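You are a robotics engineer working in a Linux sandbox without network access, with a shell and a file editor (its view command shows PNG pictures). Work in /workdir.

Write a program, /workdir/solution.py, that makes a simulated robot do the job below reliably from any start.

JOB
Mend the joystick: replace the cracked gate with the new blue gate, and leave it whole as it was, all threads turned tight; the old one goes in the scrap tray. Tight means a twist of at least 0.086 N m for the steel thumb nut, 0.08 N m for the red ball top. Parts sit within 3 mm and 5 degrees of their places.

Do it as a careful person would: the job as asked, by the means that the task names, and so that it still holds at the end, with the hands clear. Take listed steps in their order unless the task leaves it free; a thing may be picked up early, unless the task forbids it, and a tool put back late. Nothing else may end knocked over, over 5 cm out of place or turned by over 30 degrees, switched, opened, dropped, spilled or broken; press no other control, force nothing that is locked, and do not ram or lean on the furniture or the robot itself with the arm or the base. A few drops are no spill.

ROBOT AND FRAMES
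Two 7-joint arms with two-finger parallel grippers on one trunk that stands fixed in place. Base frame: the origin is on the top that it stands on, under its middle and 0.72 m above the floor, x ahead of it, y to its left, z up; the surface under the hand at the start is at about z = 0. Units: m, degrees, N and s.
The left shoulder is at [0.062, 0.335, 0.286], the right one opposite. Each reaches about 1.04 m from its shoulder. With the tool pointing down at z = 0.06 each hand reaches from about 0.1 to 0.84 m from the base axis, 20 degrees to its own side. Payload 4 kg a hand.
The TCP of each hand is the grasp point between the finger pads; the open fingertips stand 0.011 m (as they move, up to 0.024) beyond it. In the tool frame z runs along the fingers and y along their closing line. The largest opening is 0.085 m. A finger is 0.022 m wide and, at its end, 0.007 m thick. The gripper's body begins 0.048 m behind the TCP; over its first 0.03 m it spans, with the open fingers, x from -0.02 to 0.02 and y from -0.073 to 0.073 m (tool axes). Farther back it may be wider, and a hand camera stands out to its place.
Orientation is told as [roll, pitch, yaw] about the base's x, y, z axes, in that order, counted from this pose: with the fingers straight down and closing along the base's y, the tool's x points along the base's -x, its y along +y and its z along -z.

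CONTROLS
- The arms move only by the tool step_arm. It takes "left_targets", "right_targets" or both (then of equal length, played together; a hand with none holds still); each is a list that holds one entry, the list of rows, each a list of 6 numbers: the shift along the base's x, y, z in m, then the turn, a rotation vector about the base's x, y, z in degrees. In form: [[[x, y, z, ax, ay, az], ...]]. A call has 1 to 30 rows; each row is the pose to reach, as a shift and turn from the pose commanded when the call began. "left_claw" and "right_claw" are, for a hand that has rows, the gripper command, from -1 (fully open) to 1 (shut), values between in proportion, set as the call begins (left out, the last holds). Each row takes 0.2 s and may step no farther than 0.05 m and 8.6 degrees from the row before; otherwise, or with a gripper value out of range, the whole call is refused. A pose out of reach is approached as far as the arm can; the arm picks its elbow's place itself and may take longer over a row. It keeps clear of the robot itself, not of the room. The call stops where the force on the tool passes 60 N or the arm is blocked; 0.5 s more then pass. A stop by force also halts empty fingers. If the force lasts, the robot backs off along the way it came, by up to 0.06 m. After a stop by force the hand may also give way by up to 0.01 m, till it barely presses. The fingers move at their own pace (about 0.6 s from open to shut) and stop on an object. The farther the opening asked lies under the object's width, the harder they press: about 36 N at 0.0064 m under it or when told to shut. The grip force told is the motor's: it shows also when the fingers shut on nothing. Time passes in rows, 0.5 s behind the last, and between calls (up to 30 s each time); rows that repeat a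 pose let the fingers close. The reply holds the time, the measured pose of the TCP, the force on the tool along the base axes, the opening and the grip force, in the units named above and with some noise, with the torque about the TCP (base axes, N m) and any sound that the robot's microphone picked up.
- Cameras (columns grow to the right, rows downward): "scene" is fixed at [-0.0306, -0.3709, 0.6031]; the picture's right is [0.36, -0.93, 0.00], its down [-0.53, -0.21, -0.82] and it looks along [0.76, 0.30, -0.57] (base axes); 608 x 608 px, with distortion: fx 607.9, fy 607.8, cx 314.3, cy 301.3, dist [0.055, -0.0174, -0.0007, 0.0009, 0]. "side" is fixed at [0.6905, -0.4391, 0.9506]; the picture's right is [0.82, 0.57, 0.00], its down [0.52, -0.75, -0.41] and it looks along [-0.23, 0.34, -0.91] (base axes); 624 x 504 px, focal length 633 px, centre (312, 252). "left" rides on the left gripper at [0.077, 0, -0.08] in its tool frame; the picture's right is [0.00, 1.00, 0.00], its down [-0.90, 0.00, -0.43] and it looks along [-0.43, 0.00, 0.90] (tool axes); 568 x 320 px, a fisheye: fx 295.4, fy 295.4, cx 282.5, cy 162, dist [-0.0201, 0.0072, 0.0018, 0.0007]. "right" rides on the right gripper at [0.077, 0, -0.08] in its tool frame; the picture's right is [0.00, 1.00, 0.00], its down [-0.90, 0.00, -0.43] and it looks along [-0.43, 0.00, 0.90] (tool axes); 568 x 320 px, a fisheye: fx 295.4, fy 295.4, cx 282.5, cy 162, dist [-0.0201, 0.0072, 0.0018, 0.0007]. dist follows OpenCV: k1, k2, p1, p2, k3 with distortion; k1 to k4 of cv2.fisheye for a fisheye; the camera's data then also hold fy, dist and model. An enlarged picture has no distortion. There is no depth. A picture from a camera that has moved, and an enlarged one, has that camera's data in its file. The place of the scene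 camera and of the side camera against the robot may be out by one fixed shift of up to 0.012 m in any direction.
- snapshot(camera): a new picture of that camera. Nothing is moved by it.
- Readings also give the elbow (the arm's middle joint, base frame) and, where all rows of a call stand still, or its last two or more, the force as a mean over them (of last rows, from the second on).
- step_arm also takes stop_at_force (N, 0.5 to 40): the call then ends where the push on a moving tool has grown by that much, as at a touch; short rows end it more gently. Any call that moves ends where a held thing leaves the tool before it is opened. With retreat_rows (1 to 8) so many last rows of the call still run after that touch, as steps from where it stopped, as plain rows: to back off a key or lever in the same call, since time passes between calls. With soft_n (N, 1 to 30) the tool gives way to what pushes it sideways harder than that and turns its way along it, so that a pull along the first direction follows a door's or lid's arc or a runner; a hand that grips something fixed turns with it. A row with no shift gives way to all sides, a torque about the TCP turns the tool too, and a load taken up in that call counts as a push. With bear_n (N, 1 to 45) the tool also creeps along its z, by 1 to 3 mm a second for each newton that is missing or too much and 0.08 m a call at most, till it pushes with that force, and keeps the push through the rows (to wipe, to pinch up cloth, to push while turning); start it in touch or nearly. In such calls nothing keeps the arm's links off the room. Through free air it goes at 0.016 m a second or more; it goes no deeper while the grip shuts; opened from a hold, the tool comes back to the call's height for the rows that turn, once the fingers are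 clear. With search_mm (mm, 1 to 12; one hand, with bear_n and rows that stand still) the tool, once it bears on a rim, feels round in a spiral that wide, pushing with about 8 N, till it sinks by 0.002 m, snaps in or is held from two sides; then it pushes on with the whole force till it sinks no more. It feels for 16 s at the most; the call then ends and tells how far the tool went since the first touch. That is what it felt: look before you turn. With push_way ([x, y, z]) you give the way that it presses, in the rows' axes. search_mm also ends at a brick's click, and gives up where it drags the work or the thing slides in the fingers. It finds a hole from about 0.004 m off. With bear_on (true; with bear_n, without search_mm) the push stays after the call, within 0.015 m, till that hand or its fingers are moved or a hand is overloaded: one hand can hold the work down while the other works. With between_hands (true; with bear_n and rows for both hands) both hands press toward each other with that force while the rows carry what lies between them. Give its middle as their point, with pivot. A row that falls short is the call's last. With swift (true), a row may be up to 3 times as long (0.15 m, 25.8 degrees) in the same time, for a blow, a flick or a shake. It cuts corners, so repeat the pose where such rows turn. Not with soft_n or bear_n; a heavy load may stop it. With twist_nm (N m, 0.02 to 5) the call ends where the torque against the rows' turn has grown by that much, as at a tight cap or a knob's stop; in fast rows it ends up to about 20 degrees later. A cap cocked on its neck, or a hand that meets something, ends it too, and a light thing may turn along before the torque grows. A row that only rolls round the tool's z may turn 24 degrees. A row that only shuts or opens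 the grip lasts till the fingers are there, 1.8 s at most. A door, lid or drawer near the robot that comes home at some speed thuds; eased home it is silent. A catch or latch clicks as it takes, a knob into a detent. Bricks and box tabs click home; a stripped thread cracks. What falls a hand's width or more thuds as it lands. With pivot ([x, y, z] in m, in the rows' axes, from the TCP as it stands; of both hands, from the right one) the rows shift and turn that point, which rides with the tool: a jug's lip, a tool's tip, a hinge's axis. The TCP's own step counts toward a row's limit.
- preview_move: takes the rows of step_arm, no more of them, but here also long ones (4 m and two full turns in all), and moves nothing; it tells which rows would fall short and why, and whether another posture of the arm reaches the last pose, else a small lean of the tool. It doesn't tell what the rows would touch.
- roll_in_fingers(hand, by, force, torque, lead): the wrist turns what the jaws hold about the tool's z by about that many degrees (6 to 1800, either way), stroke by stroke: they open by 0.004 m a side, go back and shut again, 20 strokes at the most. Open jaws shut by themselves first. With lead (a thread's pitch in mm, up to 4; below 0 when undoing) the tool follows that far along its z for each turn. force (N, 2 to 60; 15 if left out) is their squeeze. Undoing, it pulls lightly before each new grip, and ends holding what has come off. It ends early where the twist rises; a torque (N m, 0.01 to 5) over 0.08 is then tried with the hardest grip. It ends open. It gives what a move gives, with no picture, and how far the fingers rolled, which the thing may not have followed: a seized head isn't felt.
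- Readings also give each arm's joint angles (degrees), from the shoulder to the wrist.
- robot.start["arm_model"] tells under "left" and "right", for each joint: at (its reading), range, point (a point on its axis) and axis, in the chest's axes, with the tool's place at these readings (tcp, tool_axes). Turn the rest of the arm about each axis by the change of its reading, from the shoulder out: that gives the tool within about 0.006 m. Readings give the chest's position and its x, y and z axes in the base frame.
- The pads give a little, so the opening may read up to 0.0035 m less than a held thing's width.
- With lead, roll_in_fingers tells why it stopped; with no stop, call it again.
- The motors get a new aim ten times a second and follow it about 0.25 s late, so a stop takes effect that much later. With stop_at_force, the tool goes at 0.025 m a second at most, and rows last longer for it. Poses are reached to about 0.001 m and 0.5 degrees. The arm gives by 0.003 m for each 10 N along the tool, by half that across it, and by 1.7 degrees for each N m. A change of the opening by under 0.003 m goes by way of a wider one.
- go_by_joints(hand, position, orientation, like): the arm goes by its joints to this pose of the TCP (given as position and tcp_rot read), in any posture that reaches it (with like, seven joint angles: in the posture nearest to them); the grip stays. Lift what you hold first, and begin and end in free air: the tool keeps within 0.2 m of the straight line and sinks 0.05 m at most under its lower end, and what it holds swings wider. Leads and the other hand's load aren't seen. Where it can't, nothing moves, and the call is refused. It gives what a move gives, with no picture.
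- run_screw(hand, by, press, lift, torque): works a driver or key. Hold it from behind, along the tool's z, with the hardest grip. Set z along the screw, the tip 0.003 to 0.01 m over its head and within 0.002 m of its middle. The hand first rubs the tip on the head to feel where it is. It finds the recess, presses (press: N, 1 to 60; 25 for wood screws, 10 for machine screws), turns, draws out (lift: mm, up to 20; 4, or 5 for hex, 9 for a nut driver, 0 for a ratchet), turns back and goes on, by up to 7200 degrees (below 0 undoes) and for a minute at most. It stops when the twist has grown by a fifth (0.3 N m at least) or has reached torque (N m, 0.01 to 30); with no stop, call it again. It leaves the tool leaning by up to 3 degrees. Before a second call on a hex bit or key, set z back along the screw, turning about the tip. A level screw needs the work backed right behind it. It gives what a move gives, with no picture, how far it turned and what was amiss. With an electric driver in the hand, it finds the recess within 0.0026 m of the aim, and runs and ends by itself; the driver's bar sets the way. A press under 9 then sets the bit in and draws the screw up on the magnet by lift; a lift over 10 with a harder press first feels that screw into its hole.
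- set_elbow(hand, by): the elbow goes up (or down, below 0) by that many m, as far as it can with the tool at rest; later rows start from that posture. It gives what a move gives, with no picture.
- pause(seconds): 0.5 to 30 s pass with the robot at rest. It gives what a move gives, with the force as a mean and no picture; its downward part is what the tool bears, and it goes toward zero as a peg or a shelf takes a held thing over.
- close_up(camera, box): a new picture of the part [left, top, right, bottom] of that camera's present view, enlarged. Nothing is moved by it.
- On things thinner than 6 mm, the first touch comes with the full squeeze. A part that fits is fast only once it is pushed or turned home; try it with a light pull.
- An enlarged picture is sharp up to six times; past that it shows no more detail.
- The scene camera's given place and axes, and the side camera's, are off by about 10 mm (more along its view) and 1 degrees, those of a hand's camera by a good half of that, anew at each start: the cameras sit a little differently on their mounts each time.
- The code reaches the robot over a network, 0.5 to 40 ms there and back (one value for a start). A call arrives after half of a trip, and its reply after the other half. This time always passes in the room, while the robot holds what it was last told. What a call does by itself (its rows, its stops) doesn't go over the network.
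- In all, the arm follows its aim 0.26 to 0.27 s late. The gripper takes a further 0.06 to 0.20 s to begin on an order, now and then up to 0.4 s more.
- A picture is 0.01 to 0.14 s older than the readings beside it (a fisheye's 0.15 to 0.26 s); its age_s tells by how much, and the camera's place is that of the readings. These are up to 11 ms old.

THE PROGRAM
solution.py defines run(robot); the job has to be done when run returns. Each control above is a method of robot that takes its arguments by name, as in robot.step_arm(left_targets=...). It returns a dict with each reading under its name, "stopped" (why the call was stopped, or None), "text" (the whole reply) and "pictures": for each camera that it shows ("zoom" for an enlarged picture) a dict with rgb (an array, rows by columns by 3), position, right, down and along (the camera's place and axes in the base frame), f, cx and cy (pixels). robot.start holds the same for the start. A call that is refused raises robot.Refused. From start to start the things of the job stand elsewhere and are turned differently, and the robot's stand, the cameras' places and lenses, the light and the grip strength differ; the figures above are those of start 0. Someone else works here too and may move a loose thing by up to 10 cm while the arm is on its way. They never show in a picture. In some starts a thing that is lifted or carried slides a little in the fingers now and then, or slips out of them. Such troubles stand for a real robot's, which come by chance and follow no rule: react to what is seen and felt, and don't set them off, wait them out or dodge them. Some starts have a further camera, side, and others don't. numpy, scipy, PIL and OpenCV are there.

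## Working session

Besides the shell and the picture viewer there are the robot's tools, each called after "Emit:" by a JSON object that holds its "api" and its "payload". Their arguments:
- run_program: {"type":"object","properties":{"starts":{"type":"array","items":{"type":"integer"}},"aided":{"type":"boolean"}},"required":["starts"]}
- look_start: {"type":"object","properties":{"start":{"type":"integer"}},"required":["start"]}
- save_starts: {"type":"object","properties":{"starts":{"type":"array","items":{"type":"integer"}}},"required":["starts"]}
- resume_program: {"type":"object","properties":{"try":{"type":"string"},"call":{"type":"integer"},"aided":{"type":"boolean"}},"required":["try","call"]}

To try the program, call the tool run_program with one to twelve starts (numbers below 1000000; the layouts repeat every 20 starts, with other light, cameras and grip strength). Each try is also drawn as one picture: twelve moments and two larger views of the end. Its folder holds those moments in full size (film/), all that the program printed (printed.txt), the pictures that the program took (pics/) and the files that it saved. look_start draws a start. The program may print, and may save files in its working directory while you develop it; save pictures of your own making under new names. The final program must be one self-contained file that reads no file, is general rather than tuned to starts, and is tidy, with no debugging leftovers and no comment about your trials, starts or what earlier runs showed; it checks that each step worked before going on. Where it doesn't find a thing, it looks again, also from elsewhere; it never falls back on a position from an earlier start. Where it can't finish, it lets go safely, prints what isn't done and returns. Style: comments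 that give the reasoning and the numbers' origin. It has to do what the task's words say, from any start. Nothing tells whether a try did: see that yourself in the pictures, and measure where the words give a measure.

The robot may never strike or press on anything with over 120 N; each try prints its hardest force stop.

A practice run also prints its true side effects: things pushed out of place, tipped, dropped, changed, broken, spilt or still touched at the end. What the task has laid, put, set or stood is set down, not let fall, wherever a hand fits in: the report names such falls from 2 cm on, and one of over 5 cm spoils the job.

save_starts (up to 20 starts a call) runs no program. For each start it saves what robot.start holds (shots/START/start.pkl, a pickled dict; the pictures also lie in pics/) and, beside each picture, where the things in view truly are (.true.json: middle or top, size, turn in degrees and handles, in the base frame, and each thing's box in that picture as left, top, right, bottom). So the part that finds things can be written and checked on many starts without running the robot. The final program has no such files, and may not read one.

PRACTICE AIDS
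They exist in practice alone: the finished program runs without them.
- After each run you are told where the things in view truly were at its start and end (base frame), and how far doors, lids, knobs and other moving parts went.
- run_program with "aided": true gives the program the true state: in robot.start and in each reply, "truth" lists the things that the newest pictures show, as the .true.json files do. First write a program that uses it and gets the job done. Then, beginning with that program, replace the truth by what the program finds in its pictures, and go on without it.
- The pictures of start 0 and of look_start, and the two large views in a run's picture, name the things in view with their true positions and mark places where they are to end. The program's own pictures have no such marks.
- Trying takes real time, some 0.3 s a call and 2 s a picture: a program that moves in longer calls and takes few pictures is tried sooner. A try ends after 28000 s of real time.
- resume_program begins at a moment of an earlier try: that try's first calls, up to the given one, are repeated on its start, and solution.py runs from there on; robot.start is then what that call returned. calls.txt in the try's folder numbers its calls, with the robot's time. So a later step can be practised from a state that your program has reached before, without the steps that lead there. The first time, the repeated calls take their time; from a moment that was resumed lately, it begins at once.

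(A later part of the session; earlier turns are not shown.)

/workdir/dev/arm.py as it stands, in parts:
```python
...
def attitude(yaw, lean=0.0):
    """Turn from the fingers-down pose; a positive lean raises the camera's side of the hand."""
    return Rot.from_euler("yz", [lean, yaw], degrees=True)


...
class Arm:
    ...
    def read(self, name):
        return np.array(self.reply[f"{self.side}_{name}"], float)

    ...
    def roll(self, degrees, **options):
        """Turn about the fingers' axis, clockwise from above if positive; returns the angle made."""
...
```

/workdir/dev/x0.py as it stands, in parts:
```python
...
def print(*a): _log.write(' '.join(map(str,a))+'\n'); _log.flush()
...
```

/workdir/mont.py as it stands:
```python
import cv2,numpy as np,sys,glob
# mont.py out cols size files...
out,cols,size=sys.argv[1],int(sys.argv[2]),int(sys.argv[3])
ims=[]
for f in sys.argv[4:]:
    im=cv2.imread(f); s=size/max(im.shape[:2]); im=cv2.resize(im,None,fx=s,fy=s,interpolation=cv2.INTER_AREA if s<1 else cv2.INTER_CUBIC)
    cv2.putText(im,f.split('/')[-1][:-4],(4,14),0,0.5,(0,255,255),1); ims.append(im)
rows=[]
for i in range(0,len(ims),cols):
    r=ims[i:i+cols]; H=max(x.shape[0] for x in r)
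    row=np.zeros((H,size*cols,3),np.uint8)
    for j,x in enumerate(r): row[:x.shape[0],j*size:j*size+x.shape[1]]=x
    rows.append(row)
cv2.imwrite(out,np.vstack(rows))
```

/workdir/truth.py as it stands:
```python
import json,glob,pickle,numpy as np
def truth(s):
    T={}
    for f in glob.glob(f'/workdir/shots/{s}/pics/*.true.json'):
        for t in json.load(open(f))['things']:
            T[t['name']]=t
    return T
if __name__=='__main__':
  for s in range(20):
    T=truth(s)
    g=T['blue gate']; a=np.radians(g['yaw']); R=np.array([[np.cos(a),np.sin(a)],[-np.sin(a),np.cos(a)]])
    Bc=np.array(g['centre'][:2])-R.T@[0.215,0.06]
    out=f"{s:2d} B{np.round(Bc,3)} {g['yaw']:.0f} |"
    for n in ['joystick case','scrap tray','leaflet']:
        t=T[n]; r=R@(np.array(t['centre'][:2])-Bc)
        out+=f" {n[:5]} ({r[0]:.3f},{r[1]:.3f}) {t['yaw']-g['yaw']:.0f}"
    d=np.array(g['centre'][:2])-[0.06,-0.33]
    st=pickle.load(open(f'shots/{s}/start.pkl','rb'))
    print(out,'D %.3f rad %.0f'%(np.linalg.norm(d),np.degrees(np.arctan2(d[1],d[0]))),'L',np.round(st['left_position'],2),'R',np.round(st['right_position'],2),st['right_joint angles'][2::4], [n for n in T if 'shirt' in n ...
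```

View /workdir/pics/m1.png

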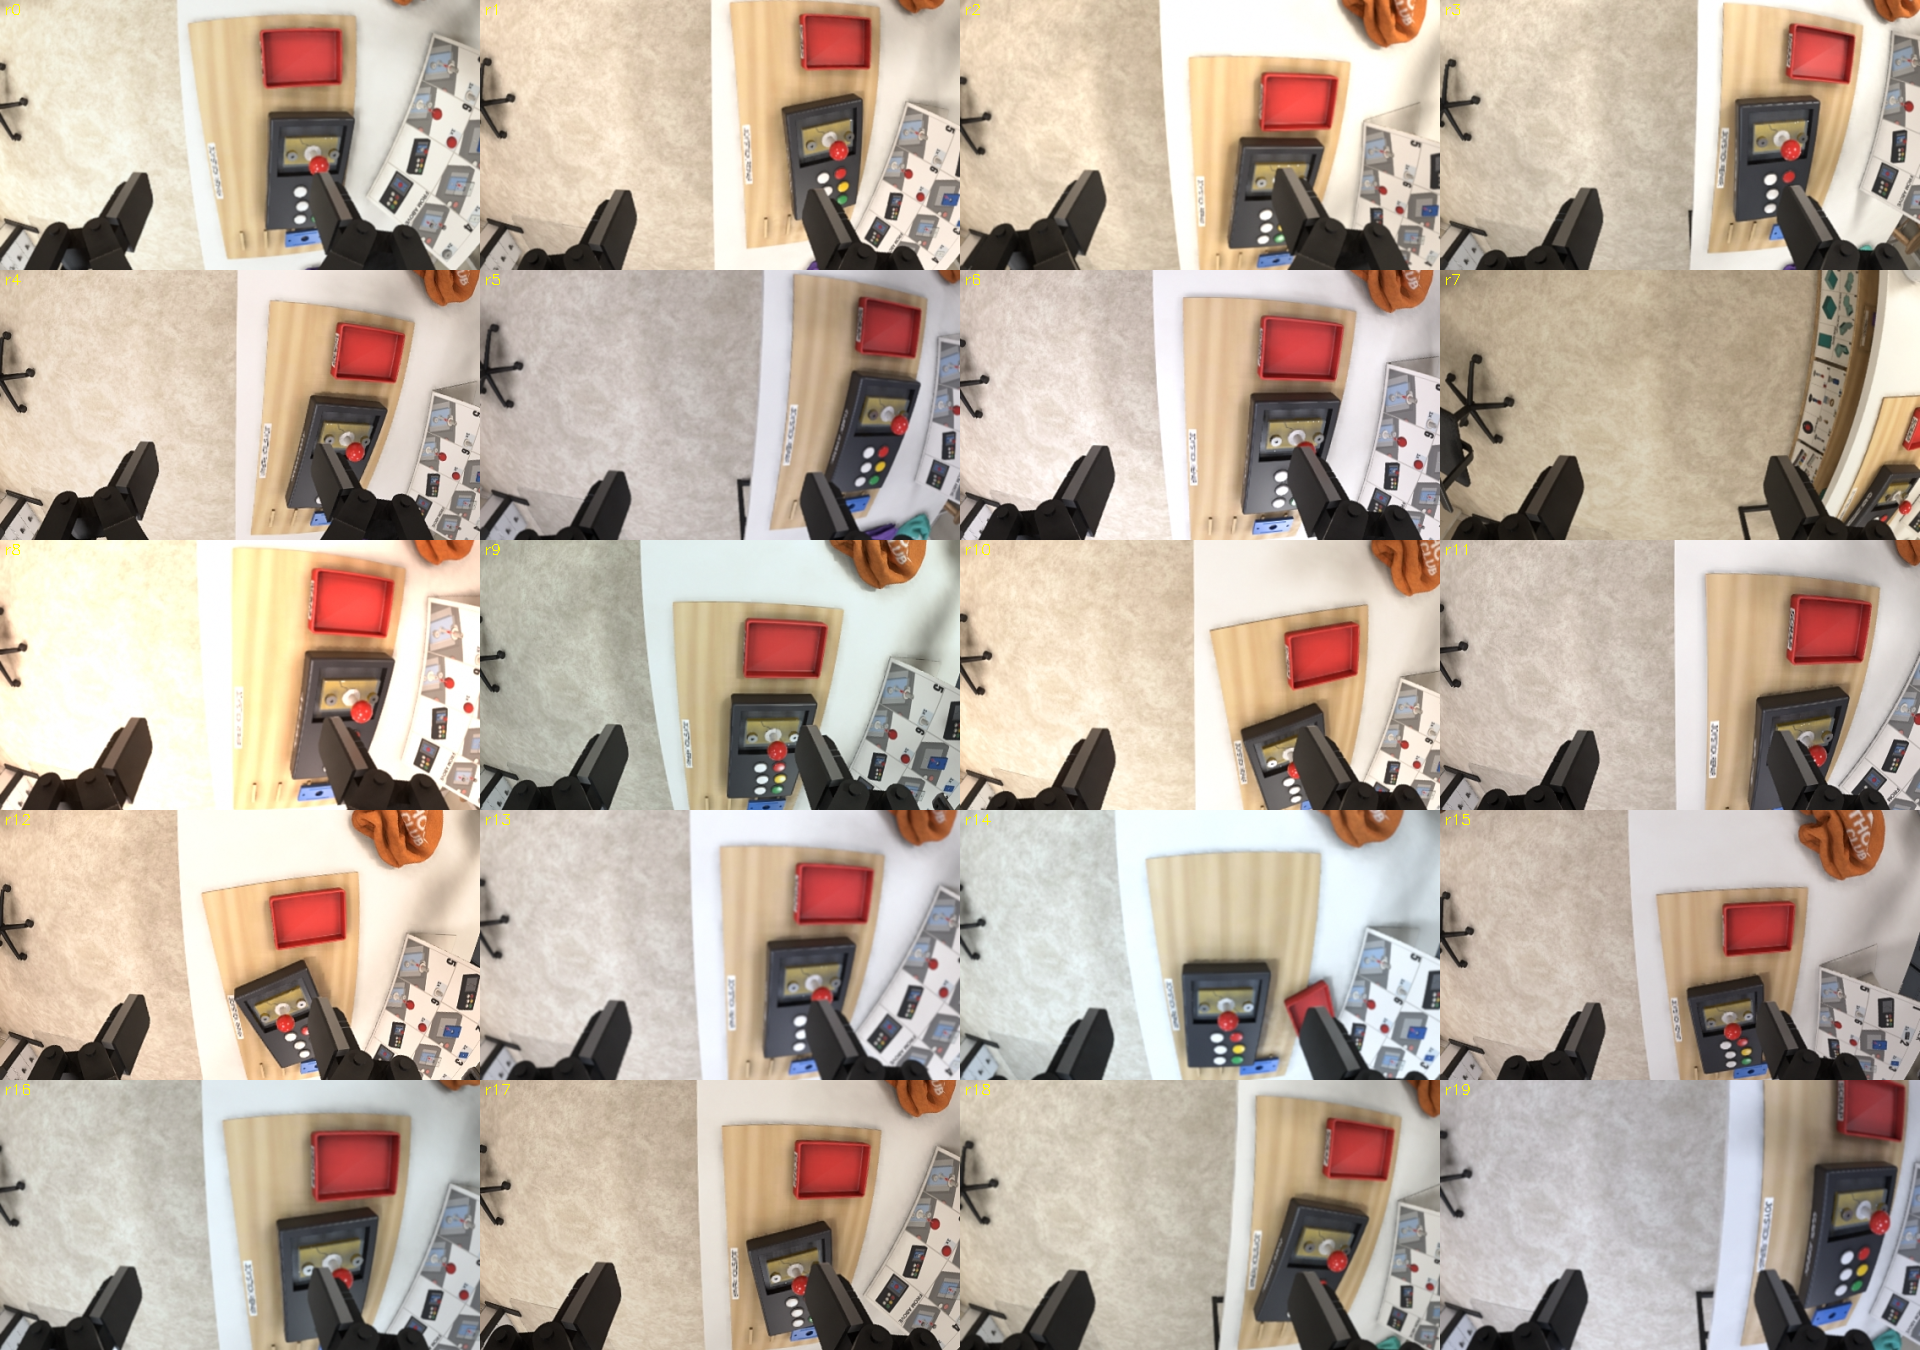

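```bash
cd /workdir && python3 -c "
from truth import truth
for s in range(20):
    T=truth(s); print(s,[T[n]['foot_top_z'] for n in ['joystick case','blue gate','red ball top','scrap tray']],[T[n]['size'] for n in ['joystick case','blue gate','red ball top']], T['scrap tray']['tilt'])
" | sort -k2 | uniq -c -f1
cat > dev/see.py <<'EOF'
# --------------------------------------------------------------------------- pictures

class View:
    """One picture of the hand's camera, with the geometry that relates it to the room."""

    def __init__(self, picture, mount):
        self.picture = picture
        self.rgb = picture["rgb"].astype(np.float32)
        self.focal = np.array([picture["f"], picture.get("fy", picture["f"])])
        self.middle = np.array([picture["cx"], picture["cy"]])
        self.fisheye = picture["dist"] if picture.get("model") == "fisheye" else None
        u, _, vt = np.linalg.svd(np.column_stack([picture[k] for k in ("right", "down", "along")]))
        self.given_axes = u @ vt
        self.remount(mount)

    def remount(self, mount):
        """Correct the given camera pose by a shift and a turn, both in the camera's own axes."""
        self.eye = self.picture["position"] + self.given_axes @ mount[:3]
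        self.axes = self.given_axes @ Rot.from_rotvec(mount[3:]).as_matrix()

    def project(self, points):
        q = (np.asarray(points) - self.eye) @ self.axes
        if self.fisheye is None:
            return q[..., :2] / q[..., 2:] * self.focal + self.middle
        radius = np.hypot(q[..., 0], q[..., 1]) + 1e-12
        angle = np.arctan2(radius, q[..., 2])
        bent = angle * np.polyval([*self.fisheye[::-1], 1], angle ** 2)
        return q[..., :2] * (bent / radius)[..., None] * self.focal + self.middle

    def sample(self, points):
        """The colours seen at a grid of points; black outside the picture."""
        pixels = self.project(points).astype(np.float32)
        return cv2.remap(self.rgb, pixels[..., 0], pixels[..., 1], cv2.INTER_LINEAR)

    def pixels_per_metre(self, point):
        return self.focal[0] / np.linalg.norm(point - self.eye)

    def ball_outline(self, centre, radius):
        """The circle on a sphere along which the lines of sight graze it."""
        sight = centre - self.eye
        share = radius / np.linalg.norm(sight)
        across = unit(np.cross(self.axes[:, 1], sight))
        ring = np.outer(RING[:, 0], across) + np.outer(RING[:, 1], np.cross(across, unit(sight)))
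        return centre - sight * share ** 2 + radius * np.sqrt(1 - share ** 2) * ring


RING = np.array([[np.cos(a), np.sin(a), 0] for a in np.linspace(0, 2 * np.pi, 48, endpoint=False)])


def place(pose, points):
    """Points given in the frame of a level pose (x, y, yaw), in the base frame."""
    return attitude(pose[2]).apply(points) + [pose[0], pose[1], 0]


def grid(centre, half, z, cell):
    """Points on a level plane: x grows with the column, y with the row."""
    xs, ys = (c + np.arange(-h, h + cell / 2, cell) for c, h in zip(centre, half))
    return np.stack([*np.meshgrid(xs, ys), np.full((len(ys), len(xs)), z)], axis=-1)


def edge_offsets(image, curve, reach):
    """For each point of a closed curve: its outward normal, how far along it the edge lies, and
    how steep that is. A plain image must fall outwards; a colour image may change any way."""
    tangents = np.roll(curve, -1, axis=0) - np.roll(curve, 1, axis=0)
    normals = tangents[:, ::-1] * [1, -1] / np.linalg.norm(tangents, axis=1, keepdims=True)
    normals *= np.sign(np.sum((curve - curve.mean(axis=0)) * normals))
    steps = np.arange(-reach - 3, reach + 3.01, 0.25)
    probes = (curve[:, None] + normals[:, None] * steps[:, None]).astype(np.float32)
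    profiles = cv2.remap(image, probes[..., 0], probes[..., 1], cv2.INTER_LINEAR,
                         borderMode=cv2.BORDER_REPLICATE)
    slopes = gaussian_filter1d(profiles, 3, order=1, axis=1)[:, 11:-11] * 4
    slopes = -slopes if slopes.ndim == 2 else np.linalg.norm(slopes, axis=2)
    rows, best = np.arange(len(curve)), slopes[:, 1:-1].argmax(axis=1) + 1
    before, peak, after = (slopes[rows, best + i] for i in (-1, 0, 1))
    vertex = np.clip((before - after) / np.minimum(before - 2 * peak + after, -1e-9), -2, 2) / 8
    inside = ((curve > 2) & (curve < np.array(image.shape[1::-1]) - 3)).all(axis=1)
    return normals, steps[11:-11][best] + vertex, peak * inside


def fit_outline(draw, guess, spread, reaches, close=0.6):
    """Fit parameters so that the curves which draw() returns, as (image, pixels), lie on edges.

    Spread is how far each parameter is expected to be off, reaches are the search widths in
    pixels, round by round. Returns the parameters and the share of points that agree."""
    guess, spread = np.array(guess, float), np.array(spread, float)
    x = guess.copy()
    for reach in reaches:
        curves = draw(x)
        found = [edge_offsets(image, curve, reach) for image, curve in curves]
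        normals, offsets, steep = (np.concatenate(column) for column in zip(*found))
        pixels = np.concatenate([curve for _, curve in curves])
        moved = [np.concatenate([curve for _, curve in draw(x + nudge / 100)])
                 for nudge in np.diag(spread)]
        slope = np.column_stack([((m - pixels) * normals).sum(axis=1) * 100 for m in moved])
        seen = steep > max(1.0, 0.15 * np.percentile(steep, 75))  # grain alone gives about 1
        weights = seen.astype(float)
        for _ in range(8):
            weighted = slope.T * weights
            step = np.linalg.solve(weighted @ slope + 0.25 * np.eye(len(x)),
                                   weighted @ offsets + 0.25 * (guess - x) / spread)
            misses = np.abs(offsets - slope @ step)
            scale = max(0.15, 1.5 * np.median(misses[seen])) if seen.any() else 1.0
            weights = seen / (1 + (misses / scale) ** 2)
        x += step * spread
    return x, float(np.mean(seen & (misses < close)))


def find_disc(view, image, outline, reaches):
    """The pixel at the middle of a round mark near this outline, or None if it isn't clear."""
    curve = view.project(outline)
    middle = view.project(outline.mean(axis=0))
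    x, share = fit_outline(lambda x: [(image, middle + x[:2] + (curve - middle) * x[2])],
                           [0, 0, 1], [5, 5, 0.2], reaches)
    return middle + x[:2] if share > 0.8 and abs(x[2] - 1) < 0.2 else None


def redness(rgb):
    return rgb[..., 0] - rgb[..., 1:].max(axis=-1)


def blueness(rgb):
    return rgb[..., 2] - rgb[..., 0]


def best_match(image, stamp, turns):
    """Where and how turned a stamp fits a level image best: score, column, row, turn."""
    size = len(stamp)
    padded = cv2.copyMakeBorder(image, *[size // 2] * 4, cv2.BORDER_REPLICATE)
    best = (-1.0, 0, 0, 0.0)
    for turn in turns:
        spin = cv2.getRotationMatrix2D((size // 2, size // 2), -turn, 1)
        scores = cv2.matchTemplate(padded, cv2.warpAffine(stamp, spin, (size, size)),
                                   cv2.TM_CCOEFF_NORMED)
        _, score, _, (column, row) = cv2.minMaxLoc(scores)
        best = max(best, (score, column, row, float(turn)))
    return best


# --------------------------------------------------------------------------- the case

def spot_case(view, around, half):
    """A rough pose of the case from the pattern of its six buttons, or None."""
    cell, middle = 0.002, BUTTONS.mean(axis=0) * [1, 1, 0]
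    marks = grid(middle, (0.064, 0.064), BUTTON_Z, cell)
    stamp = np.zeros(marks.shape, np.float32)
    for button, colour in zip(BUTTONS, BUTTON_COLOURS):
        stamp[np.linalg.norm(marks - button, axis=-1) < BUTTON_RADIUS] = colour
    points = grid(around, half, BUTTON_Z, cell)
    # Only what stands out of its surroundings is kept, so that the pale board doesn't count.
    image = cv2.morphologyEx(view.sample(points), cv2.MORPH_TOPHAT, np.ones((19, 19), np.uint8))
    score, column, row, turn = best_match(image, stamp, range(-180, 180, 4))
    if score < 0.5:
        return None
    return np.array([*(points[row, column] - attitude(turn).apply(middle))[:2], turn])


def see_buttons(view, pose, reach):
    """Pairs of a button's place on the case and the pixel where it is seen."""
    bright, pairs = view.rgb.max(axis=2), []
    for button in BUTTONS:
        outline = place(pose, button + BUTTON_RADIUS * RING)
        wide = reach * view.pixels_per_metre(outline[0])
        pixel = find_disc(view, bright, outline, [max(wide, 2), max(wide / 2, 2), 1.5])
        if pixel is not None:
            pairs.append((button, pixel))
    return pairs


def see_stack(view, pose):
    """The same for the ball and the nuts' bores, which tie the buttons to the shaft."""
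    ball = np.array([0, 0, BALL_CENTRE_Z])
    marks = [(ball, redness(view.rgb), view.ball_outline(place(pose, ball), BALL_RADIUS), 4)]
    for stud in STUDS:
        bore = np.array([*stud, NUT_TOP_Z])
        marks.append((bore, -view.rgb.max(axis=2), place(pose, bore + BORE_RADIUS * RING), 2))
    pairs = [(point, find_disc(view, image, outline, [reach, 1.5]))
             for point, image, outline, reach in marks]
    return [(point, pixel) for point, pixel in pairs if pixel is not None]


def adjust(sightings, pose, mount, free_mount):
    """Bundle adjustment of the case's pose, and of the camera's mount if that is free, over
    (view, pairs). Returns pose, mount and the typical miss in pixels."""
    def misses(x):
        errors = []
        for view, pairs in sightings:
            view.remount(x[3:] if free_mount else mount)
            points, pixels = map(np.array, zip(*pairs))
            errors.append((view.project(place(x[:3], points)) - pixels).ravel())
        return np.concatenate(errors)

    guess = np.concatenate([pose, mount if free_mount else []])
    scale = np.array([0.001, 0.001, 0.5] + [0.001] * 3 + [0.005] * 3)[:len(guess)]
    x = least_squares(misses, guess, loss="soft_l1", f_scale=0.2, x_scale=scale).x
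    return x[:3], x[3:] if free_mount else mount, float(np.percentile(np.abs(misses(x)), 80))
EOF
cat > dev/head.py <<'EOF'
import cv2
import numpy as np
from scipy.ndimage import gaussian_filter1d
from scipy.optimize import least_squares
from scipy.spatial.transform import Rotation as Rot

FULL_OPENING = 0.0853
SHOULDER = np.array([0.06, -0.33, 0.286])

BUTTON_Z, BUTTON_RADIUS = 0.056, 0.013
BUTTONS = np.array([[x / 1000, y / 1000, BUTTON_Z] for x, y in
                    [(88, 26), (127, 35), (166, 35), (88, -14), (127, -5), (166, -5)]])
BUTTON_COLOURS = [(0.9, 0.1, 0.1), (0.9, 0.7, 0.1), (0.1, 0.6, 0.2)] + [(1, 1, 1)] * 3
STUDS = np.array([[0, -0.04], [0, 0.04]])
BALL_CENTRE_Z, BALL_RADIUS = 0.0975, 0.0175
NUT_TOP_Z, BORE_RADIUS = 0.065, 0.0027


def wrap(angle, period=360.0):
    return (angle + period / 2) % period - period / 2


def unit(vector):
    return vector / max(np.linalg.norm(vector), 1e-12)


EOF
cat > dev/off.py <<'EOF'
import pickle,glob,sys,time
for _f in ('head','arm','see'): exec(open(f'/workdir/dev/{_f}.py').read())
def load(f):
    f=f[:-4] if f.endswith(('.png','.pkl')) else f
    p=pickle.load(open(f+'.pkl','rb')); p['rgb']=cv2.imread(f+'.png')[...,::-1].copy(); p['name']=f; return p
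def TT(p,n): return [t for t in p['truth'] if t['name']==n]
np.set_printoptions(suppress=True,linewidth=200)
EOF
cat > dev/t2.py <<'EOF'
exec(open('dev/off.py').read())
for st in (21,32,34,43):
    t0=time.time()
    V=[View(load(f),np.zeros(6)) for f in sorted(glob.glob(f'runs/011_start{st}/p*_[os].png'))]
    pose=spot_case(V[0],(0.62,-0.17),(0.3,0.22)); print(st,pose,TT(V[0].picture,'red ball top')[0]['centre'],TT(V[0].picture,'red ball top')[0]['yaw'],time.time()-t0)
    S=[]
    for v in V:
        p=spot_case(v,place(pose,[0.127,0.01,0])[:2],(0.09,0.09)); pr=see_buttons(v,p,0.005) if p is not None else []
        S.append((v,pr))
    print([len(s[1]) for s in S])
    pose,mount,m=adjust([s for s in S if s[1]],pose,np.zeros(6),True); print(np.round(pose*[1000,1000,1],2),np.round(mount*1000,2),m)
    for v in V: v.remount(mount)
    S=[(v,see_buttons(v,pose,0.001)+see_stack(v,pose)) for v in V];print([len(s[1]) for s in S])
    pose,mount,m=adjust(S,pose,mount,True); print(np.round(pose*[1000,1000,1],2),np.round(mount*1000,2),m,time.time()-t0)
    for v in V:
        p,_,m=adjust([(v,see_buttons(v,pose,0.001))],pose,mount,False); print('   ',np.round((p-pose)*[1000,1000,1],2),round(m,2))
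EOF
python3 dev/t2.py
```

```text
      1 14 [[0.007, 0.092], [0.015, 0.025], [0.083, 0.115], [0.0, 0.036]] [[0.27, 0.16, 0.085], [0.054, 0.1, 0.01], [0.035, 0.035, 0.032]] 4
     19 0 [[0.007, 0.092], [0.015, 0.025], [0.083, 0.115], [0.007, 0.032]] [[0.27, 0.16, 0.085], [0.054, 0.1, 0.01], [0.035, 0.035, 0.032]] 0
21 [ 0.57427019 -0.17814256 12.        ] [0.577, -0.179, 0.099] 13.0 2.545435667037964
[6, 6, 6, 6, 6, 6, 6]
[ 576.78 -179.2    13.25] [  2.17   0.76 -14.15   1.83  -5.12   1.77] 0.20846552481788763
[9, 9, 8, 9, 8, 9, 8]
[ 576.77 -179.28   13.28] [  2.18   0.61 -14.06   1.38  -5.02   1.34] 0.2719513541259772 6.84962272644043
    [ 0.03  0.15 -0.04] 0.03
    [-0.07 -0.14  0.02] 0.07
    [-0.18  0.33 -0.03] 0.15
    [ 0.21 -0.13  0.04] 0.08
    [ 0.05  0.14 -0.01] 0.19
    [-0.04 -0.18  0.03] 0.1
    [ 0.11 -0.05 -0.01] 0.15
32 [ 0.59149931 -0.19621826 28.        ] [0.6, -0.199, 0.099] 28.0 6.170506715774536
[6, 6, 6, 6, 6, 6, 6]
[ 600.16 -199.1    27.53] [ 7.12  2.03 -0.45 -1.    1.14 10.12] 0.17165401038885195
[9, 8, 8, 8, 8, 9, 8]
[ 600.12 -199.11   27.52] [ 7.12  1.95 -0.28 -1.09  1.13 10.12] 0.25970671891388974 12.931252002716064
    [-0.04  0.14 -0.03] 0.04
    [-0.11 -0.02 -0.01] 0.06
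    [ 0.03  0.17 -0.01] 0.08
    [ 0.03 -0.12  0.03] 0.08
    [0.06 0.03 0.02] 0.16
    [ 0.03 -0.14  0.01] 0.25
    [-0.   -0.13  0.03] 0.2
34 [ 0.607 -0.216  0.   ] [0.599, -0.212, 0.099] 0.0 3.235072135925293
[6, 6, 6, 6, 6, 6, 6]
[ 598.94 -212.45    0.44] [-1.38 -3.25 19.66  0.86 -1.46  5.23] 0.24370186769050126
[9, 8, 9, 8, 8, 9, 8]
[ 598.88 -212.5     0.45] [-1.5  -3.43 20.01  0.44 -0.9   5.33] 0.29304343600669264 9.23127818107605
    [-0.01 -0.06 -0.01] 0.06
    [-0.02  0.1  -0.01] 0.07
    [-0.09 -0.11  0.01] 0.14
    [ 0.1  -0.11  0.08] 0.12
    [ 0.06  0.05 -0.02] 0.2
    [-0.18  0.06 -0.08] 0.17
    [0.24 0.19 0.01] 0.19
43 [ 0.56814644 -0.24682984  4.        ] [0.561, -0.247, 0.099] 5.0 2.4409399032592773
[6, 6, 6, 6, 6, 6, 5]
[ 561.12 -247.29    5.33] [-2.37 -4.84  6.56 -6.57 -9.92 -4.02] 0.19938819904078853
[8, 9, 9, 9, 9, 9, 7]
[ 561.12 -247.34    5.36] [-2.35 -4.88  6.67 -6.6  -9.81 -4.31] 0.33480494053366955 6.4620935916900635
    [0.07 0.07 0.  ] 0.06
    [-0.08  0.08 -0.03] 0.08
    [0.05 0.05 0.  ] 0.17
    [ 0.02 -0.15  0.07] 0.12
    [ 0.09 -0.16 -0.02] 0.18
    [-0.23  0.25 -0.09] 0.09
    [ 0.04  0.01 -0.03] 0.15
```

```bash
cd /workdir && sed -n '58,200p' runs/008_start2/solution.py; cat runs/008_start2/printed.txt | cut -c1-230 | head -60; echo; sed -n '58,200p' runs/009_start0/solution.py;  cat runs/009_start0/printed.txt runs/009_start0/log.txt 2>/dev/null| cut -c1-230 | head -70; python3 mont.py pics/m2.png 3 540 runs/008_start2/a?.png
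```

```text
    h=H(robot)
    g=T(robot.start,'blue gate')[0]; c=np.array(g['centre']); yaw=g['yaw']
    h.go([0.55,-0.25,0.25],[0,0,-120])
    h.go([0.6,-0.25,0.22],lean(10,0))
    p=lean_tcp(c,10,45,0.054,0.0165)
    h.go(p+[-0.03,-0.01,0.06],lean(10,45)); print(h.last['right_joint angles'])
    zoom(robot,'a0',box=(100,0,468,320))
    az=yaw+90-35
    h.go(lean_tcp(c,az,54,0.054,0.05),lean(az,54)); print(h.last['right_joint angles'])
    zoom(robot,'a1')
    h.go(lean_tcp(c,az,54,0.054,0.0165),step=0.004,stop_at_force=6); print(h.last['right_joint angles'])
    zoom(robot,'a2')
    for w in (0.075,0.07,0.065,0.06,0.0):
        h.grip(w); show(h.last,'blue')
    zoom(robot,'a3')
    h.go(h.cp+[0,0,0.05],step=0.01); show(h.last,'blue')
    zoom(robot,'a4')
    r=robot.snapshot(camera='scene'); save('a5',r['pictures']['scene'])
 t=3.6 p=[0.5486, -0.2495, 0.2522] r=[0.0, -0.2, -120.2] F=[0.2, -0.1, -0.6] T=[-0.05, -0.03, -0.02] o=0.0849 g=0.0  
 t=5.5 p=[0.5973, -0.2483, 0.2196] r=[-0.1, 0.1, -170.0] F=[-0.3, 0.1, -0.3] T=[0.02, -0.06, -0.01] o=0.0849 g=0.2  
 t=8.4 p=[0.8729, -0.1456, 0.0981] r=[-0.1, 45.0, -170.2] F=[0.5, 0.4, -0.5] T=[0.01, 0.0, -0.02] o=0.0849 g=0.2  
[175.0, -64.2, 142.9, 68.1, 85.5, 24.7, -62.4]
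 t=11.2 p=[0.9051, -0.1448, 0.0706] r=[0.3, 54.0, -123.9] F=[-0.5, -0.4, 0.0] T=[-0.01, -0.01, 0.03] o=0.0849 g=0.0  
[163.1, -97.1, 77.5, 34.8, 64.1, 51.8, 53.0]
 t=13.6 p=[0.9053, -0.1445, 0.0359] r=[0.2, 54.0, -124.0] F=[0.2, -0.6, 0.1] T=[-0.01, 0.02, -0.01] o=0.0849 g=0.1  
[163.7, -99.9, 77.3, 33.2, 63.9, 50.4, 56.2]
grip t=14.6 p=[0.9058, -0.1455, 0.0372] r=[0.5, 54.0, -123.7] F=[0.73, -0.62, 1.04] T=[-0.08, -0.08, 0.04] o=0.0756 g=1.4  
   TRUE blue gate [0.91, -0.135, 0.02] 0.0 0
grip t=15.5 p=[0.9052, -0.1453, 0.0372] r=[0.1, 53.8, -124.1] F=[1.29, -0.8, 2.4] T=[-0.06, -0.07, -0.03] o=0.0708 g=1.3  
   TRUE blue gate [0.908, -0.133, 0.02] -2.0 0
grip t=16.4 p=[0.9052, -0.1452, 0.038] r=[0.3, 53.9, -123.8] F=[0.42, -0.71, 3.17] T=[-0.04, -0.05, 0.03] o=0.0658 g=2.7  
   TRUE blue gate [0.909, -0.133, 0.02] -7.0 0
grip t=18.1 p=[0.9045, -0.1448, 0.034] r=[0.3, 54.1, -123.6] F=[0.56, -0.79, 4.05] T=[0.0, 0.02, 0.05] o=0.0618 g=0.0 stopped in row 1 (right hand): the held thing left the tool; the commanded pose is now the measured one stopped 
   TRUE blue gate [0.913, -0.13, 0.02] -22.0 0
grip t=19.6 p=[0.9044, -0.1454, 0.0356] r=[0.7, 54.2, -123.3] F=[-0.46, -0.28, 1.53] T=[-0.01, -0.07, -0.01] o=0.0541 g=40.5  
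   TRUE blue gate [0.914, -0.131, 0.02] -32.0 0
 t=21.1 p=[0.9036, -0.1445, 0.0836] r=[0.5, 54.1, -123.4] F=[-0.2, -0.2, -0.8] T=[0.01, 0.01, -0.02] o=0.0541 g=40.5  
   TRUE blue gate [0.913, -0.13, 0.068] -32.0 0

    return np.array([c[0],c[1],zlow])-R@[-0.011,0,tip(w)]
def put(h,xy,z,rpy,w):
    h.go([*h.cp[:2],0.15])
    h.go([*xy,0.15],rpy)
    h.go([*xy,z+0.01])
    h.go([*xy,z-0.008],step=0.002,stop_at_force=3,tag='down')
    h.grip(w)
    h.go([*xy,0.15])
def run(robot):
    h=H(robot)
    b=np.array([0.5948,-0.1598]); yaw=1
    # finger length at three openings
    for w in (0.075,0.054,0.02):
        h.go([0.70,-0.30,0.06 if w<0.07 else 0.15],[0,0,-90],w=w); h.go([0.70,-0.30,0.04])
        h.go([0.70,-0.30,0.015],step=0.001,stop_at_force=3,tag='touch %.3f %.4f'%(w,tip(w)+0.007))
    h.go([0.70,-0.30,0.15],w=0.072)
    h.go([*b,0.15],[0,0,yaw-90])
    h.go([*b,0.08],step=0.02); h.go([*b,0.0672],step=0.004,stop_at_force=5)
    h.grip(0.0); show(h.last,'cover','cracked')
    h.go([*b,0.125],step=0.004,stop_at_force=5); show(h.last,'cover','cracked')
    zoom(robot,'a0',box=(140,60,428,320))
    put(h,[0.69,-0.30],0.027,[0,0,-180+3],0.07); show(h.last,'cover','cracked')
    zoom(robot,'a1',box=(140,20,428,280))
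    h.go([*b,0.15],[0,0,yaw-90],w=0.068)
    h.go([*b,0.07],step=0.02); h.go([*b,0.0595],step=0.004,stop_at_force=5)
    h.grip(0.0); show(h.last,'cover','cracked')
    h.go([*b,0.125],step=0.004,stop_at_force=5); show(h.last,'cover','cracked')
    zoom(robot,'a2',box=(140,60,428,320))
    put(h,[0.427,-0.185],0.0335,[0,0,-85],0.062); show(h.last,'cover','cracked')
    h.go([b[0],b[1]-0.03,0.13],[0,0,yaw-90],w=0.085)
    zoom(robot,'a3',box=(160,20,408,260))
    h.go([b[0]-0.06,b[1],0.12],[0,-30,yaw])
    zoom(robot,'a4',box=(190,40,378,230))
    h.go([0.6,-0.25,0.2],[0,0,-90])
    c=np.array([0.864,-0.127]); az=5+90-35
    h.go([0.7,-0.25,0.2],lean(az,20))
    h.go(lean_tcp(c,az,48,0.054,0.06),lean(az,48)); print(h.last['right_joint angles'])
    h.go(lean_tcp(c,az,48,0.054,0.0165),step=0.004,stop_at_force=6); print(h.last['right_joint angles'])
    h.grip(0.0); show(h.last,'blue')
    h.go(h.cp+[0,0,0.10],step=0.01); show(h.last,'blue')
    c=np.array([0.42,-0.04])
    h.go([0.7,-0.2,0.17],lean(75,48))
    h.go(lean_tcp(c,90,48,0.054,0.13),lean(90,48)); print(h.last['right_joint angles'])
    h.go(lean_tcp(c,90,48,0.054,0.015))
    h.go(lean_tcp(c,90,48,0.054,-0.005),step=0.002,stop_at_force=3); show(h.last,'blue')
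    h.grip(0.075); show(h.last,'blue')
    h.go(h.cp+[0,0,0.1]); h.go([*c,0.13],[0,0,-90])
    zoom(robot,'a5',box=(140,20,428,280)); show(h.last,'blue'); print(h.last['right_joint angles'])
 t=385.5 p=[0.6994, -0.3011, 0.1487] r=[-0.4, 0.2, -89.9] F=[0.7, 0.0, -0.2] T=[0.0, 0.0, 0.06] o=0.0751 g=0.1  
 t=386.8 p=[0.6988, -0.2993, 0.0395] r=[-0.3, 0.1, -90.1] F=[0.1, -0.7, 1.1] T=[0.02, 0.04, -0.03] o=0.0751 g=0.0  
touch 0.075 0.0219 t=392.2 p=[0.7003, -0.3012, 0.0218] r=[0.0, 0.1, -90.0] F=[-0.5, -0.8, 0.9] T=[0.03, 0.03, 0.03] o=0.0751 g=0.1  stopped in row 24 FORCE
 t=393.6 p=[0.7005, -0.2999, 0.0611] r=[-0.5, -0.1, -90.1] F=[-0.4, -0.3, -0.2] T=[0.01, -0.02, -0.03] o=0.054 g=0.1  
 t=394.4 p=[0.7012, -0.2994, 0.0415] r=[-0.5, -0.1, -90.1] F=[0.0, -0.6, 0.7] T=[0.0, 0.01, -0.04] o=0.054 g=0.0  
touch 0.054 0.0274 t=398.0 p=[0.7006, -0.2989, 0.0274] r=[-0.4, 0.0, -90.1] F=[-0.9, -0.3, 0.4] T=[-0.01, -0.03, 0.01] o=0.054 g=0.0  stopped in row 16 FORCE
 t=398.9 p=[0.7004, -0.3005, 0.0611] r=[0.0, 0.2, -90.1] F=[0.6, 0.3, 0.2] T=[0.03, -0.01, -0.03] o=0.02 g=0.2  
 t=399.7 p=[0.7009, -0.3004, 0.0404] r=[0.0, 0.2, -90.1] F=[0.2, 0.3, 0.3] T=[0.01, 0.02, 0.01] o=0.02 g=0.0  
touch 0.020 0.0313 t=402.7 p=[0.6984, -0.3005, 0.031] r=[-0.1, 0.1, -90.1] F=[0.1, -1.1, 0.4] T=[-0.02, -0.01, 0.02] o=0.02 g=0.0  stopped in row 12 FORCE
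 t=404.0 p=[0.7012, -0.3001, 0.1477] r=[0.3, 0.0, -89.8] F=[0.1, 0.3, -0.2] T=[-0.03, 0.01, 0.0] o=0.0724 g=0.1  
 t=405.7 p=[0.595, -0.1578, 0.1521] r=[0.1, -0.1, -88.8] F=[-0.6, -0.1, -0.2] T=[-0.05, 0.01, 0.01] o=0.0724 g=0.1  
 t=407.1 p=[0.5948, -0.16, 0.0791] r=[0.1, -0.1, -88.8] F=[0.4, 0.0, 0.3] T=[0.01, -0.01, -0.02] o=0.0724 g=0.1  
 t=408.4 p=[0.5956, -0.1607, 0.0674] r=[0.2, -0.1, -88.7] F=[0.1, 0.1, 0.6] T=[0.01, 0.01, 0.04] o=0.0724 g=0.1  
grip t=410.1 p=[0.5959, -0.1608, 0.0675] r=[0.3, -0.2, -88.8] F=[-0.26, -0.08, 0.17] T=[-0.04, 0.0, 0.01] o=0.0582 g=36.1  
   TRUE clear gate cover [0.596, -0.16, 0.05] 2.0 0
   TRUE cracked gate [0.596, -0.16, 0.042] 2.0 0
 t=411.2 p=[0.5957, -0.1609, 0.0716] r=[0.3, -0.1, -88.8] F=[-0.5, -0.1, -1.5] T=[0.05, -0.01, -0.03] o=0.0582 g=36.2  stopped in row 3 FORCE
   TRUE clear gate cover [0.596, -0.16, 0.054] 2.0 0
   TRUE cracked gate [0.596, -0.16, 0.042] 2.0 0
 t=412.7 p=[0.5993, -0.1591, 0.1623] r=[1.6, 0.1, -88.9] F=[0.5, -0.1, -1.6] T=[-0.03, 0.02, -0.01] o=0.0002 g=26.5  stopped in row 3 (right hand): the held thing left the tool; the commanded pose is now the measured one
 t=415.8 p=[0.6897, -0.3002, 0.1485] r=[0.0, 0.1, -176.9] F=[0.0, 0.4, -0.5] T=[0.03, -0.03, -0.04] o=0.0002 g=26.4  
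 t=417.1 p=[0.6888, -0.2989, 0.0364] r=[-0.1, 0.1, -176.9] F=[0.3, 0.6, 0.2] T=[0.03, 0.03, -0.01] o=0.0002 g=26.1  
down t=418.5 p=[0.6897, -0.3, 0.0307] r=[-0.1, 0.1, -176.9] F=[0.1, -1.1, 0.3] T=[0.02, 0.0, 0.02] o=0.0002 g=26.3  stopped in row 4 FORCE
grip t=419.9 p=[0.6895, -0.3, 0.0308] r=[-0.1, 0.0, -176.9] F=[0.09, 0.05, 0.18] T=[0.03, 0.0, -0.01] o=0.0703 g=0.2  
 t=421.2 p=[0.6897, -0.2999, 0.1516] r=[0.0, 0.1, -176.9] F=[-0.3, 1.6, 0.2] T=[0.02, 0.02, -0.03] o=0.0703 g=0.1  
   TRUE clear gate cover [0.585, -0.158, 0.058] -7.0 10
   TRUE cracked gate [0.582, -0.156, 0.042] 0.0 0
 t=424.1 p=[0.5949, -0.1598, 0.1495] r=[0.1, 0.0, -89.1] F=[-0.2, -0.4, 0.2] T=[0.01, 0.03, 0.02] o=0.0684 g=0.1  
 t=425.4 p=[0.5946, -0.159, 0.0767] r=[-0.4, 0.3, -88.8] F=[-3.7, -0.4, 10.8] T=[0.16, 0.48, 0.08] o=0.0696 g=5.1  
 t=426.5 p=[0.5944, -0.1599, 0.0771] r=[-0.8, 0.5, -88.8] F=[-0.5, -0.2, 3.7] T=[0.04, 0.16, -0.01] o=0.0691 g=1.4  stopped in row 3 FORCE
grip t=428.1 p=[0.5918, -0.1592, 0.0831] r=[-0.5, 0.0, -88.0] F=[-6.62, -2.48, 12.96] T=[-0.17, 0.26, 0.56] o=0.0292 g=35.5  
   TRUE clear gate cover [0.577, -0.157, 0.058] 4.0 10
   TRUE cracked gate [0.582, -0.156, 0.042] 0.0 0
 t=429.5 p=[0.591, -0.1592, 0.0833] r=[-0.3, -0.1, -87.2] F=[-0.4, -1.0, 0.9] T=[0.02, -0.14, 0.26] o=0.0283 g=35.4  stopped in row 4 FORCE
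   TRUE clear gate cover [0.576, -0.158, 0.058] 5.0 10
   TRUE cracked gate [0.582, -0.156, 0.042] 0.0 0
 t=430.7 p=[0.5894, -0.1591, 0.1475] r=[-1.8, -0.3, -87.7] F=[-3.7, 0.2, -13.5] T=[-0.1, 0.61, 0.04] o=0.0106 g=35.5  
 t=432.4 p=[0.4277, -0.1847, 0.1481] r=[-0.2, -0.1, -85.8] F=[1.9, -0.5, -14.0] T=[-0.04, -0.02, -0.01] o=0.0058 g=34.9  
 t=433.6 p=[0.4175, -0.1837, 0.1331] r=[-1.3, 0.6, -85.4] F=[-1.2, -1.0, 1.1] T=[-0.05, 0.07, 0.03] o=0.0056 g=34.6  stops so far: 1, the hardest at 70 N | stopped in row 4 (right hand): the force on the tool passed its limit at 7
down t=434.6 p=[0.4176, -0.1838, 0.1345] r=[-1.7, 0.7, -85.5] F=[1.3, 1.4, -4.1] T=[-0.02, 0.1, -0.01] o=0.006 g=35.1  stops so far: 1, the hardest at 70 N | stopped in row 2 FORCE
grip t=436.1 p=[0.4179, -0.184, 0.1347] r=[-1.6, 0.8, -85.5] F=[0.22, 0.13, -1.0] T=[0.0, -0.04, 0.01] o=0.0626 g=0.0  stops so far: 1, the hardest at 70 N
 t=436.9 p=[0.4268, -0.1854, 0.1468] r=[-1.6, 0.8, -85.5] F=[-0.3, -0.5, 0.0] T=[0.0, 0.02, 0.0] o=0.0626 g=0.1  stops so far: 1, the hardest at 70 N
   TRUE clear gate cover [0.418, -0.181, 0.084] 4.0 10
   TRUE cracked gate [0.417, -0.181, 0.076] 4.0 10
 t=438.6 p=[0.5947, -0.1895, 0.1282] r=[0.3, 0.0, -89.0] F=[0.8, 0.8, -0.2] T=[-0.01, 0.04, -0.03] o=0.0853 g=0.1  stops so far: 1, the hardest at 70 N
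 t=441.6 p=[0.5342, -0.1618, 0.1178] r=[0.1, -30.0, 1.2] F=[-0.5, 0.4, -0.4] T=[0.0, 0.01, 0.02] o=0.0853 g=0.0  stops so far: 1, the hardest at 70 N
 t=444.6 p=[0.5992, -0.2497, 0.1963] r=[0.1, -0.3, -90.1] F=[0.1, -0.1, -0.6] T=[0.0, 0.05, -0.02] o=0.0853 g=0.2  stops so far: 1, the hardest at 70 N
 t=446.1 p=[0.6995, -0.25, 0.198] r=[0.0, 19.7, -120.2] F=[0.4, 0.9, 0.7] T=[-0.04, 0.0, -0.02] o=0.0853 g=0.1  stops so far: 1, the hardest at 70 N
 t=448.3 p=[0.8603, -0.1355, 0.0794] r=[0.2, 47.8, -120.1] F=[-0.7, 0.2, -1.6] T=[0.05, -0.06, -0.05] o=0.0853 g=0.0  stops so far: 1, the hardest at 70 N
[-2.1, 71.8, -5.4, 43.2, -49.0, 50.1, 89.0]
 t=451.1 p=[0.8595, -0.1337, 0.0364] r=[0.6, 48.0, -119.9] F=[1.1, 0.9, 1.9] T=[-0.05, -0.02, 0.07] o=0.0853 g=0.0  stops so far: 1, the hardest at 70 N
[-2.5, 75.4, -7.2, 43.6, -49.8, 46.9, 92.8]
grip t=452.7 p=[0.8607, -0.1348, 0.0406] r=[1.1, 48.0, -119.6] F=[1.48, -0.57, 4.36] T=[-0.02, -0.09, 0.01] o=0.0557 g=35.5  stops so far: 1, the hardest at 70 N
   TRUE blue gate [0.868, -0.12, 0.02] -22.0 0
 t=455.5 p=[0.8597, -0.1343, 0.1245] r=[0.6, 47.8, -120.0] F=[-0.2, 0.0, 0.7] T=[-0.01, -0.04, -0.01] o=0.0001 g=29.0  stops so far: 1, the hardest at 70 N | stopped in row 11 (right hand): the held thing left the tool; the comman
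   TRUE blue gate [0.866, -0.126, 0.02] -23.0 0
 t=457.3 p=[0.6993, -0.2029, 0.1655] r=[0.0, 48.2, -105.2] F=[0.3, 0.4, 0.5] T=[0.04, -0.03, -0.02] o=0.0001 g=29.5  stops so far: 1, the hardest at 70 N
 t=460.0 p=[0.4182, -0.0491, 0.1502] r=[0.4, 47.9, -89.8] F=[-0.5, 0.9, 0.0] T=[0.02, -0.02, -0.01] o=0.0001 g=29.0  stops so far: 1, the hardest at 70 N
[-13.7, 36.7, -30.1, 121.4, -64.0, 33.2, 137.5]
 t=461.5 p=[0.4177, -0.0497, 0.0585] r=[0.1, 47.4, -89.8] F=[0.4, -2.6, 1.9] T=[-0.1, 0.01, 0.0] o=0.0001 g=0.1  stops so far: 2, the hardest at 70 N | stopped in row 4 (right hand): the force on the tool passed its limit at 60 N 
 t=462.5 p=[0.4174, -0.0494, 0.059] r=[0.1, 47.6, -89.7] F=[-0.6, -0.7, 1.8] T=[-0.14, 0.0, 0.0] o=0.0001 g=0.1  stops so far: 2, the hardest at 70 N | stopped in row 2 FORCE
   TRUE blue gate [0.866, -0.126, 0.02] -23.0 0
grip t=463.8 p=[0.4179, -0.0494, 0.0587] r=[0.1, 47.4, -89.9] F=[-0.58, -0.43, 1.41] T=[-0.14, 0.04, -0.02] o=0.0749 g=0.0  stops so far: 2, the hardest at 70 N
   TRUE blue gate [0.866, -0.126, 0.02] -23.0 0
 t=465.1 p=[0.4187, -0.0493, 0.1565] r=[0.2, 47.5, -89.8] F=[0.0, -0.1, -1.0] T=[-0.01, 0.02, -0.01] o=0.0749 g=0.0  stops so far: 2, the hardest at 70 N
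 t=467.0 p=[0.421, -0.0387, 0.1301] r=[0.3, 0.4, -90.2] F=[-0.3, -0.1, 0.3] T=[0.03, 0.03, 0.0] o=0.0749 g=0.1  stops so far: 2, the hardest at 70 N
   TRUE blue gate [0.866, -0.126, 0.02] -23.0 0
[53.5, 32.7, 22.2, 99.2, -15.5, 50.6, 65.1]
```

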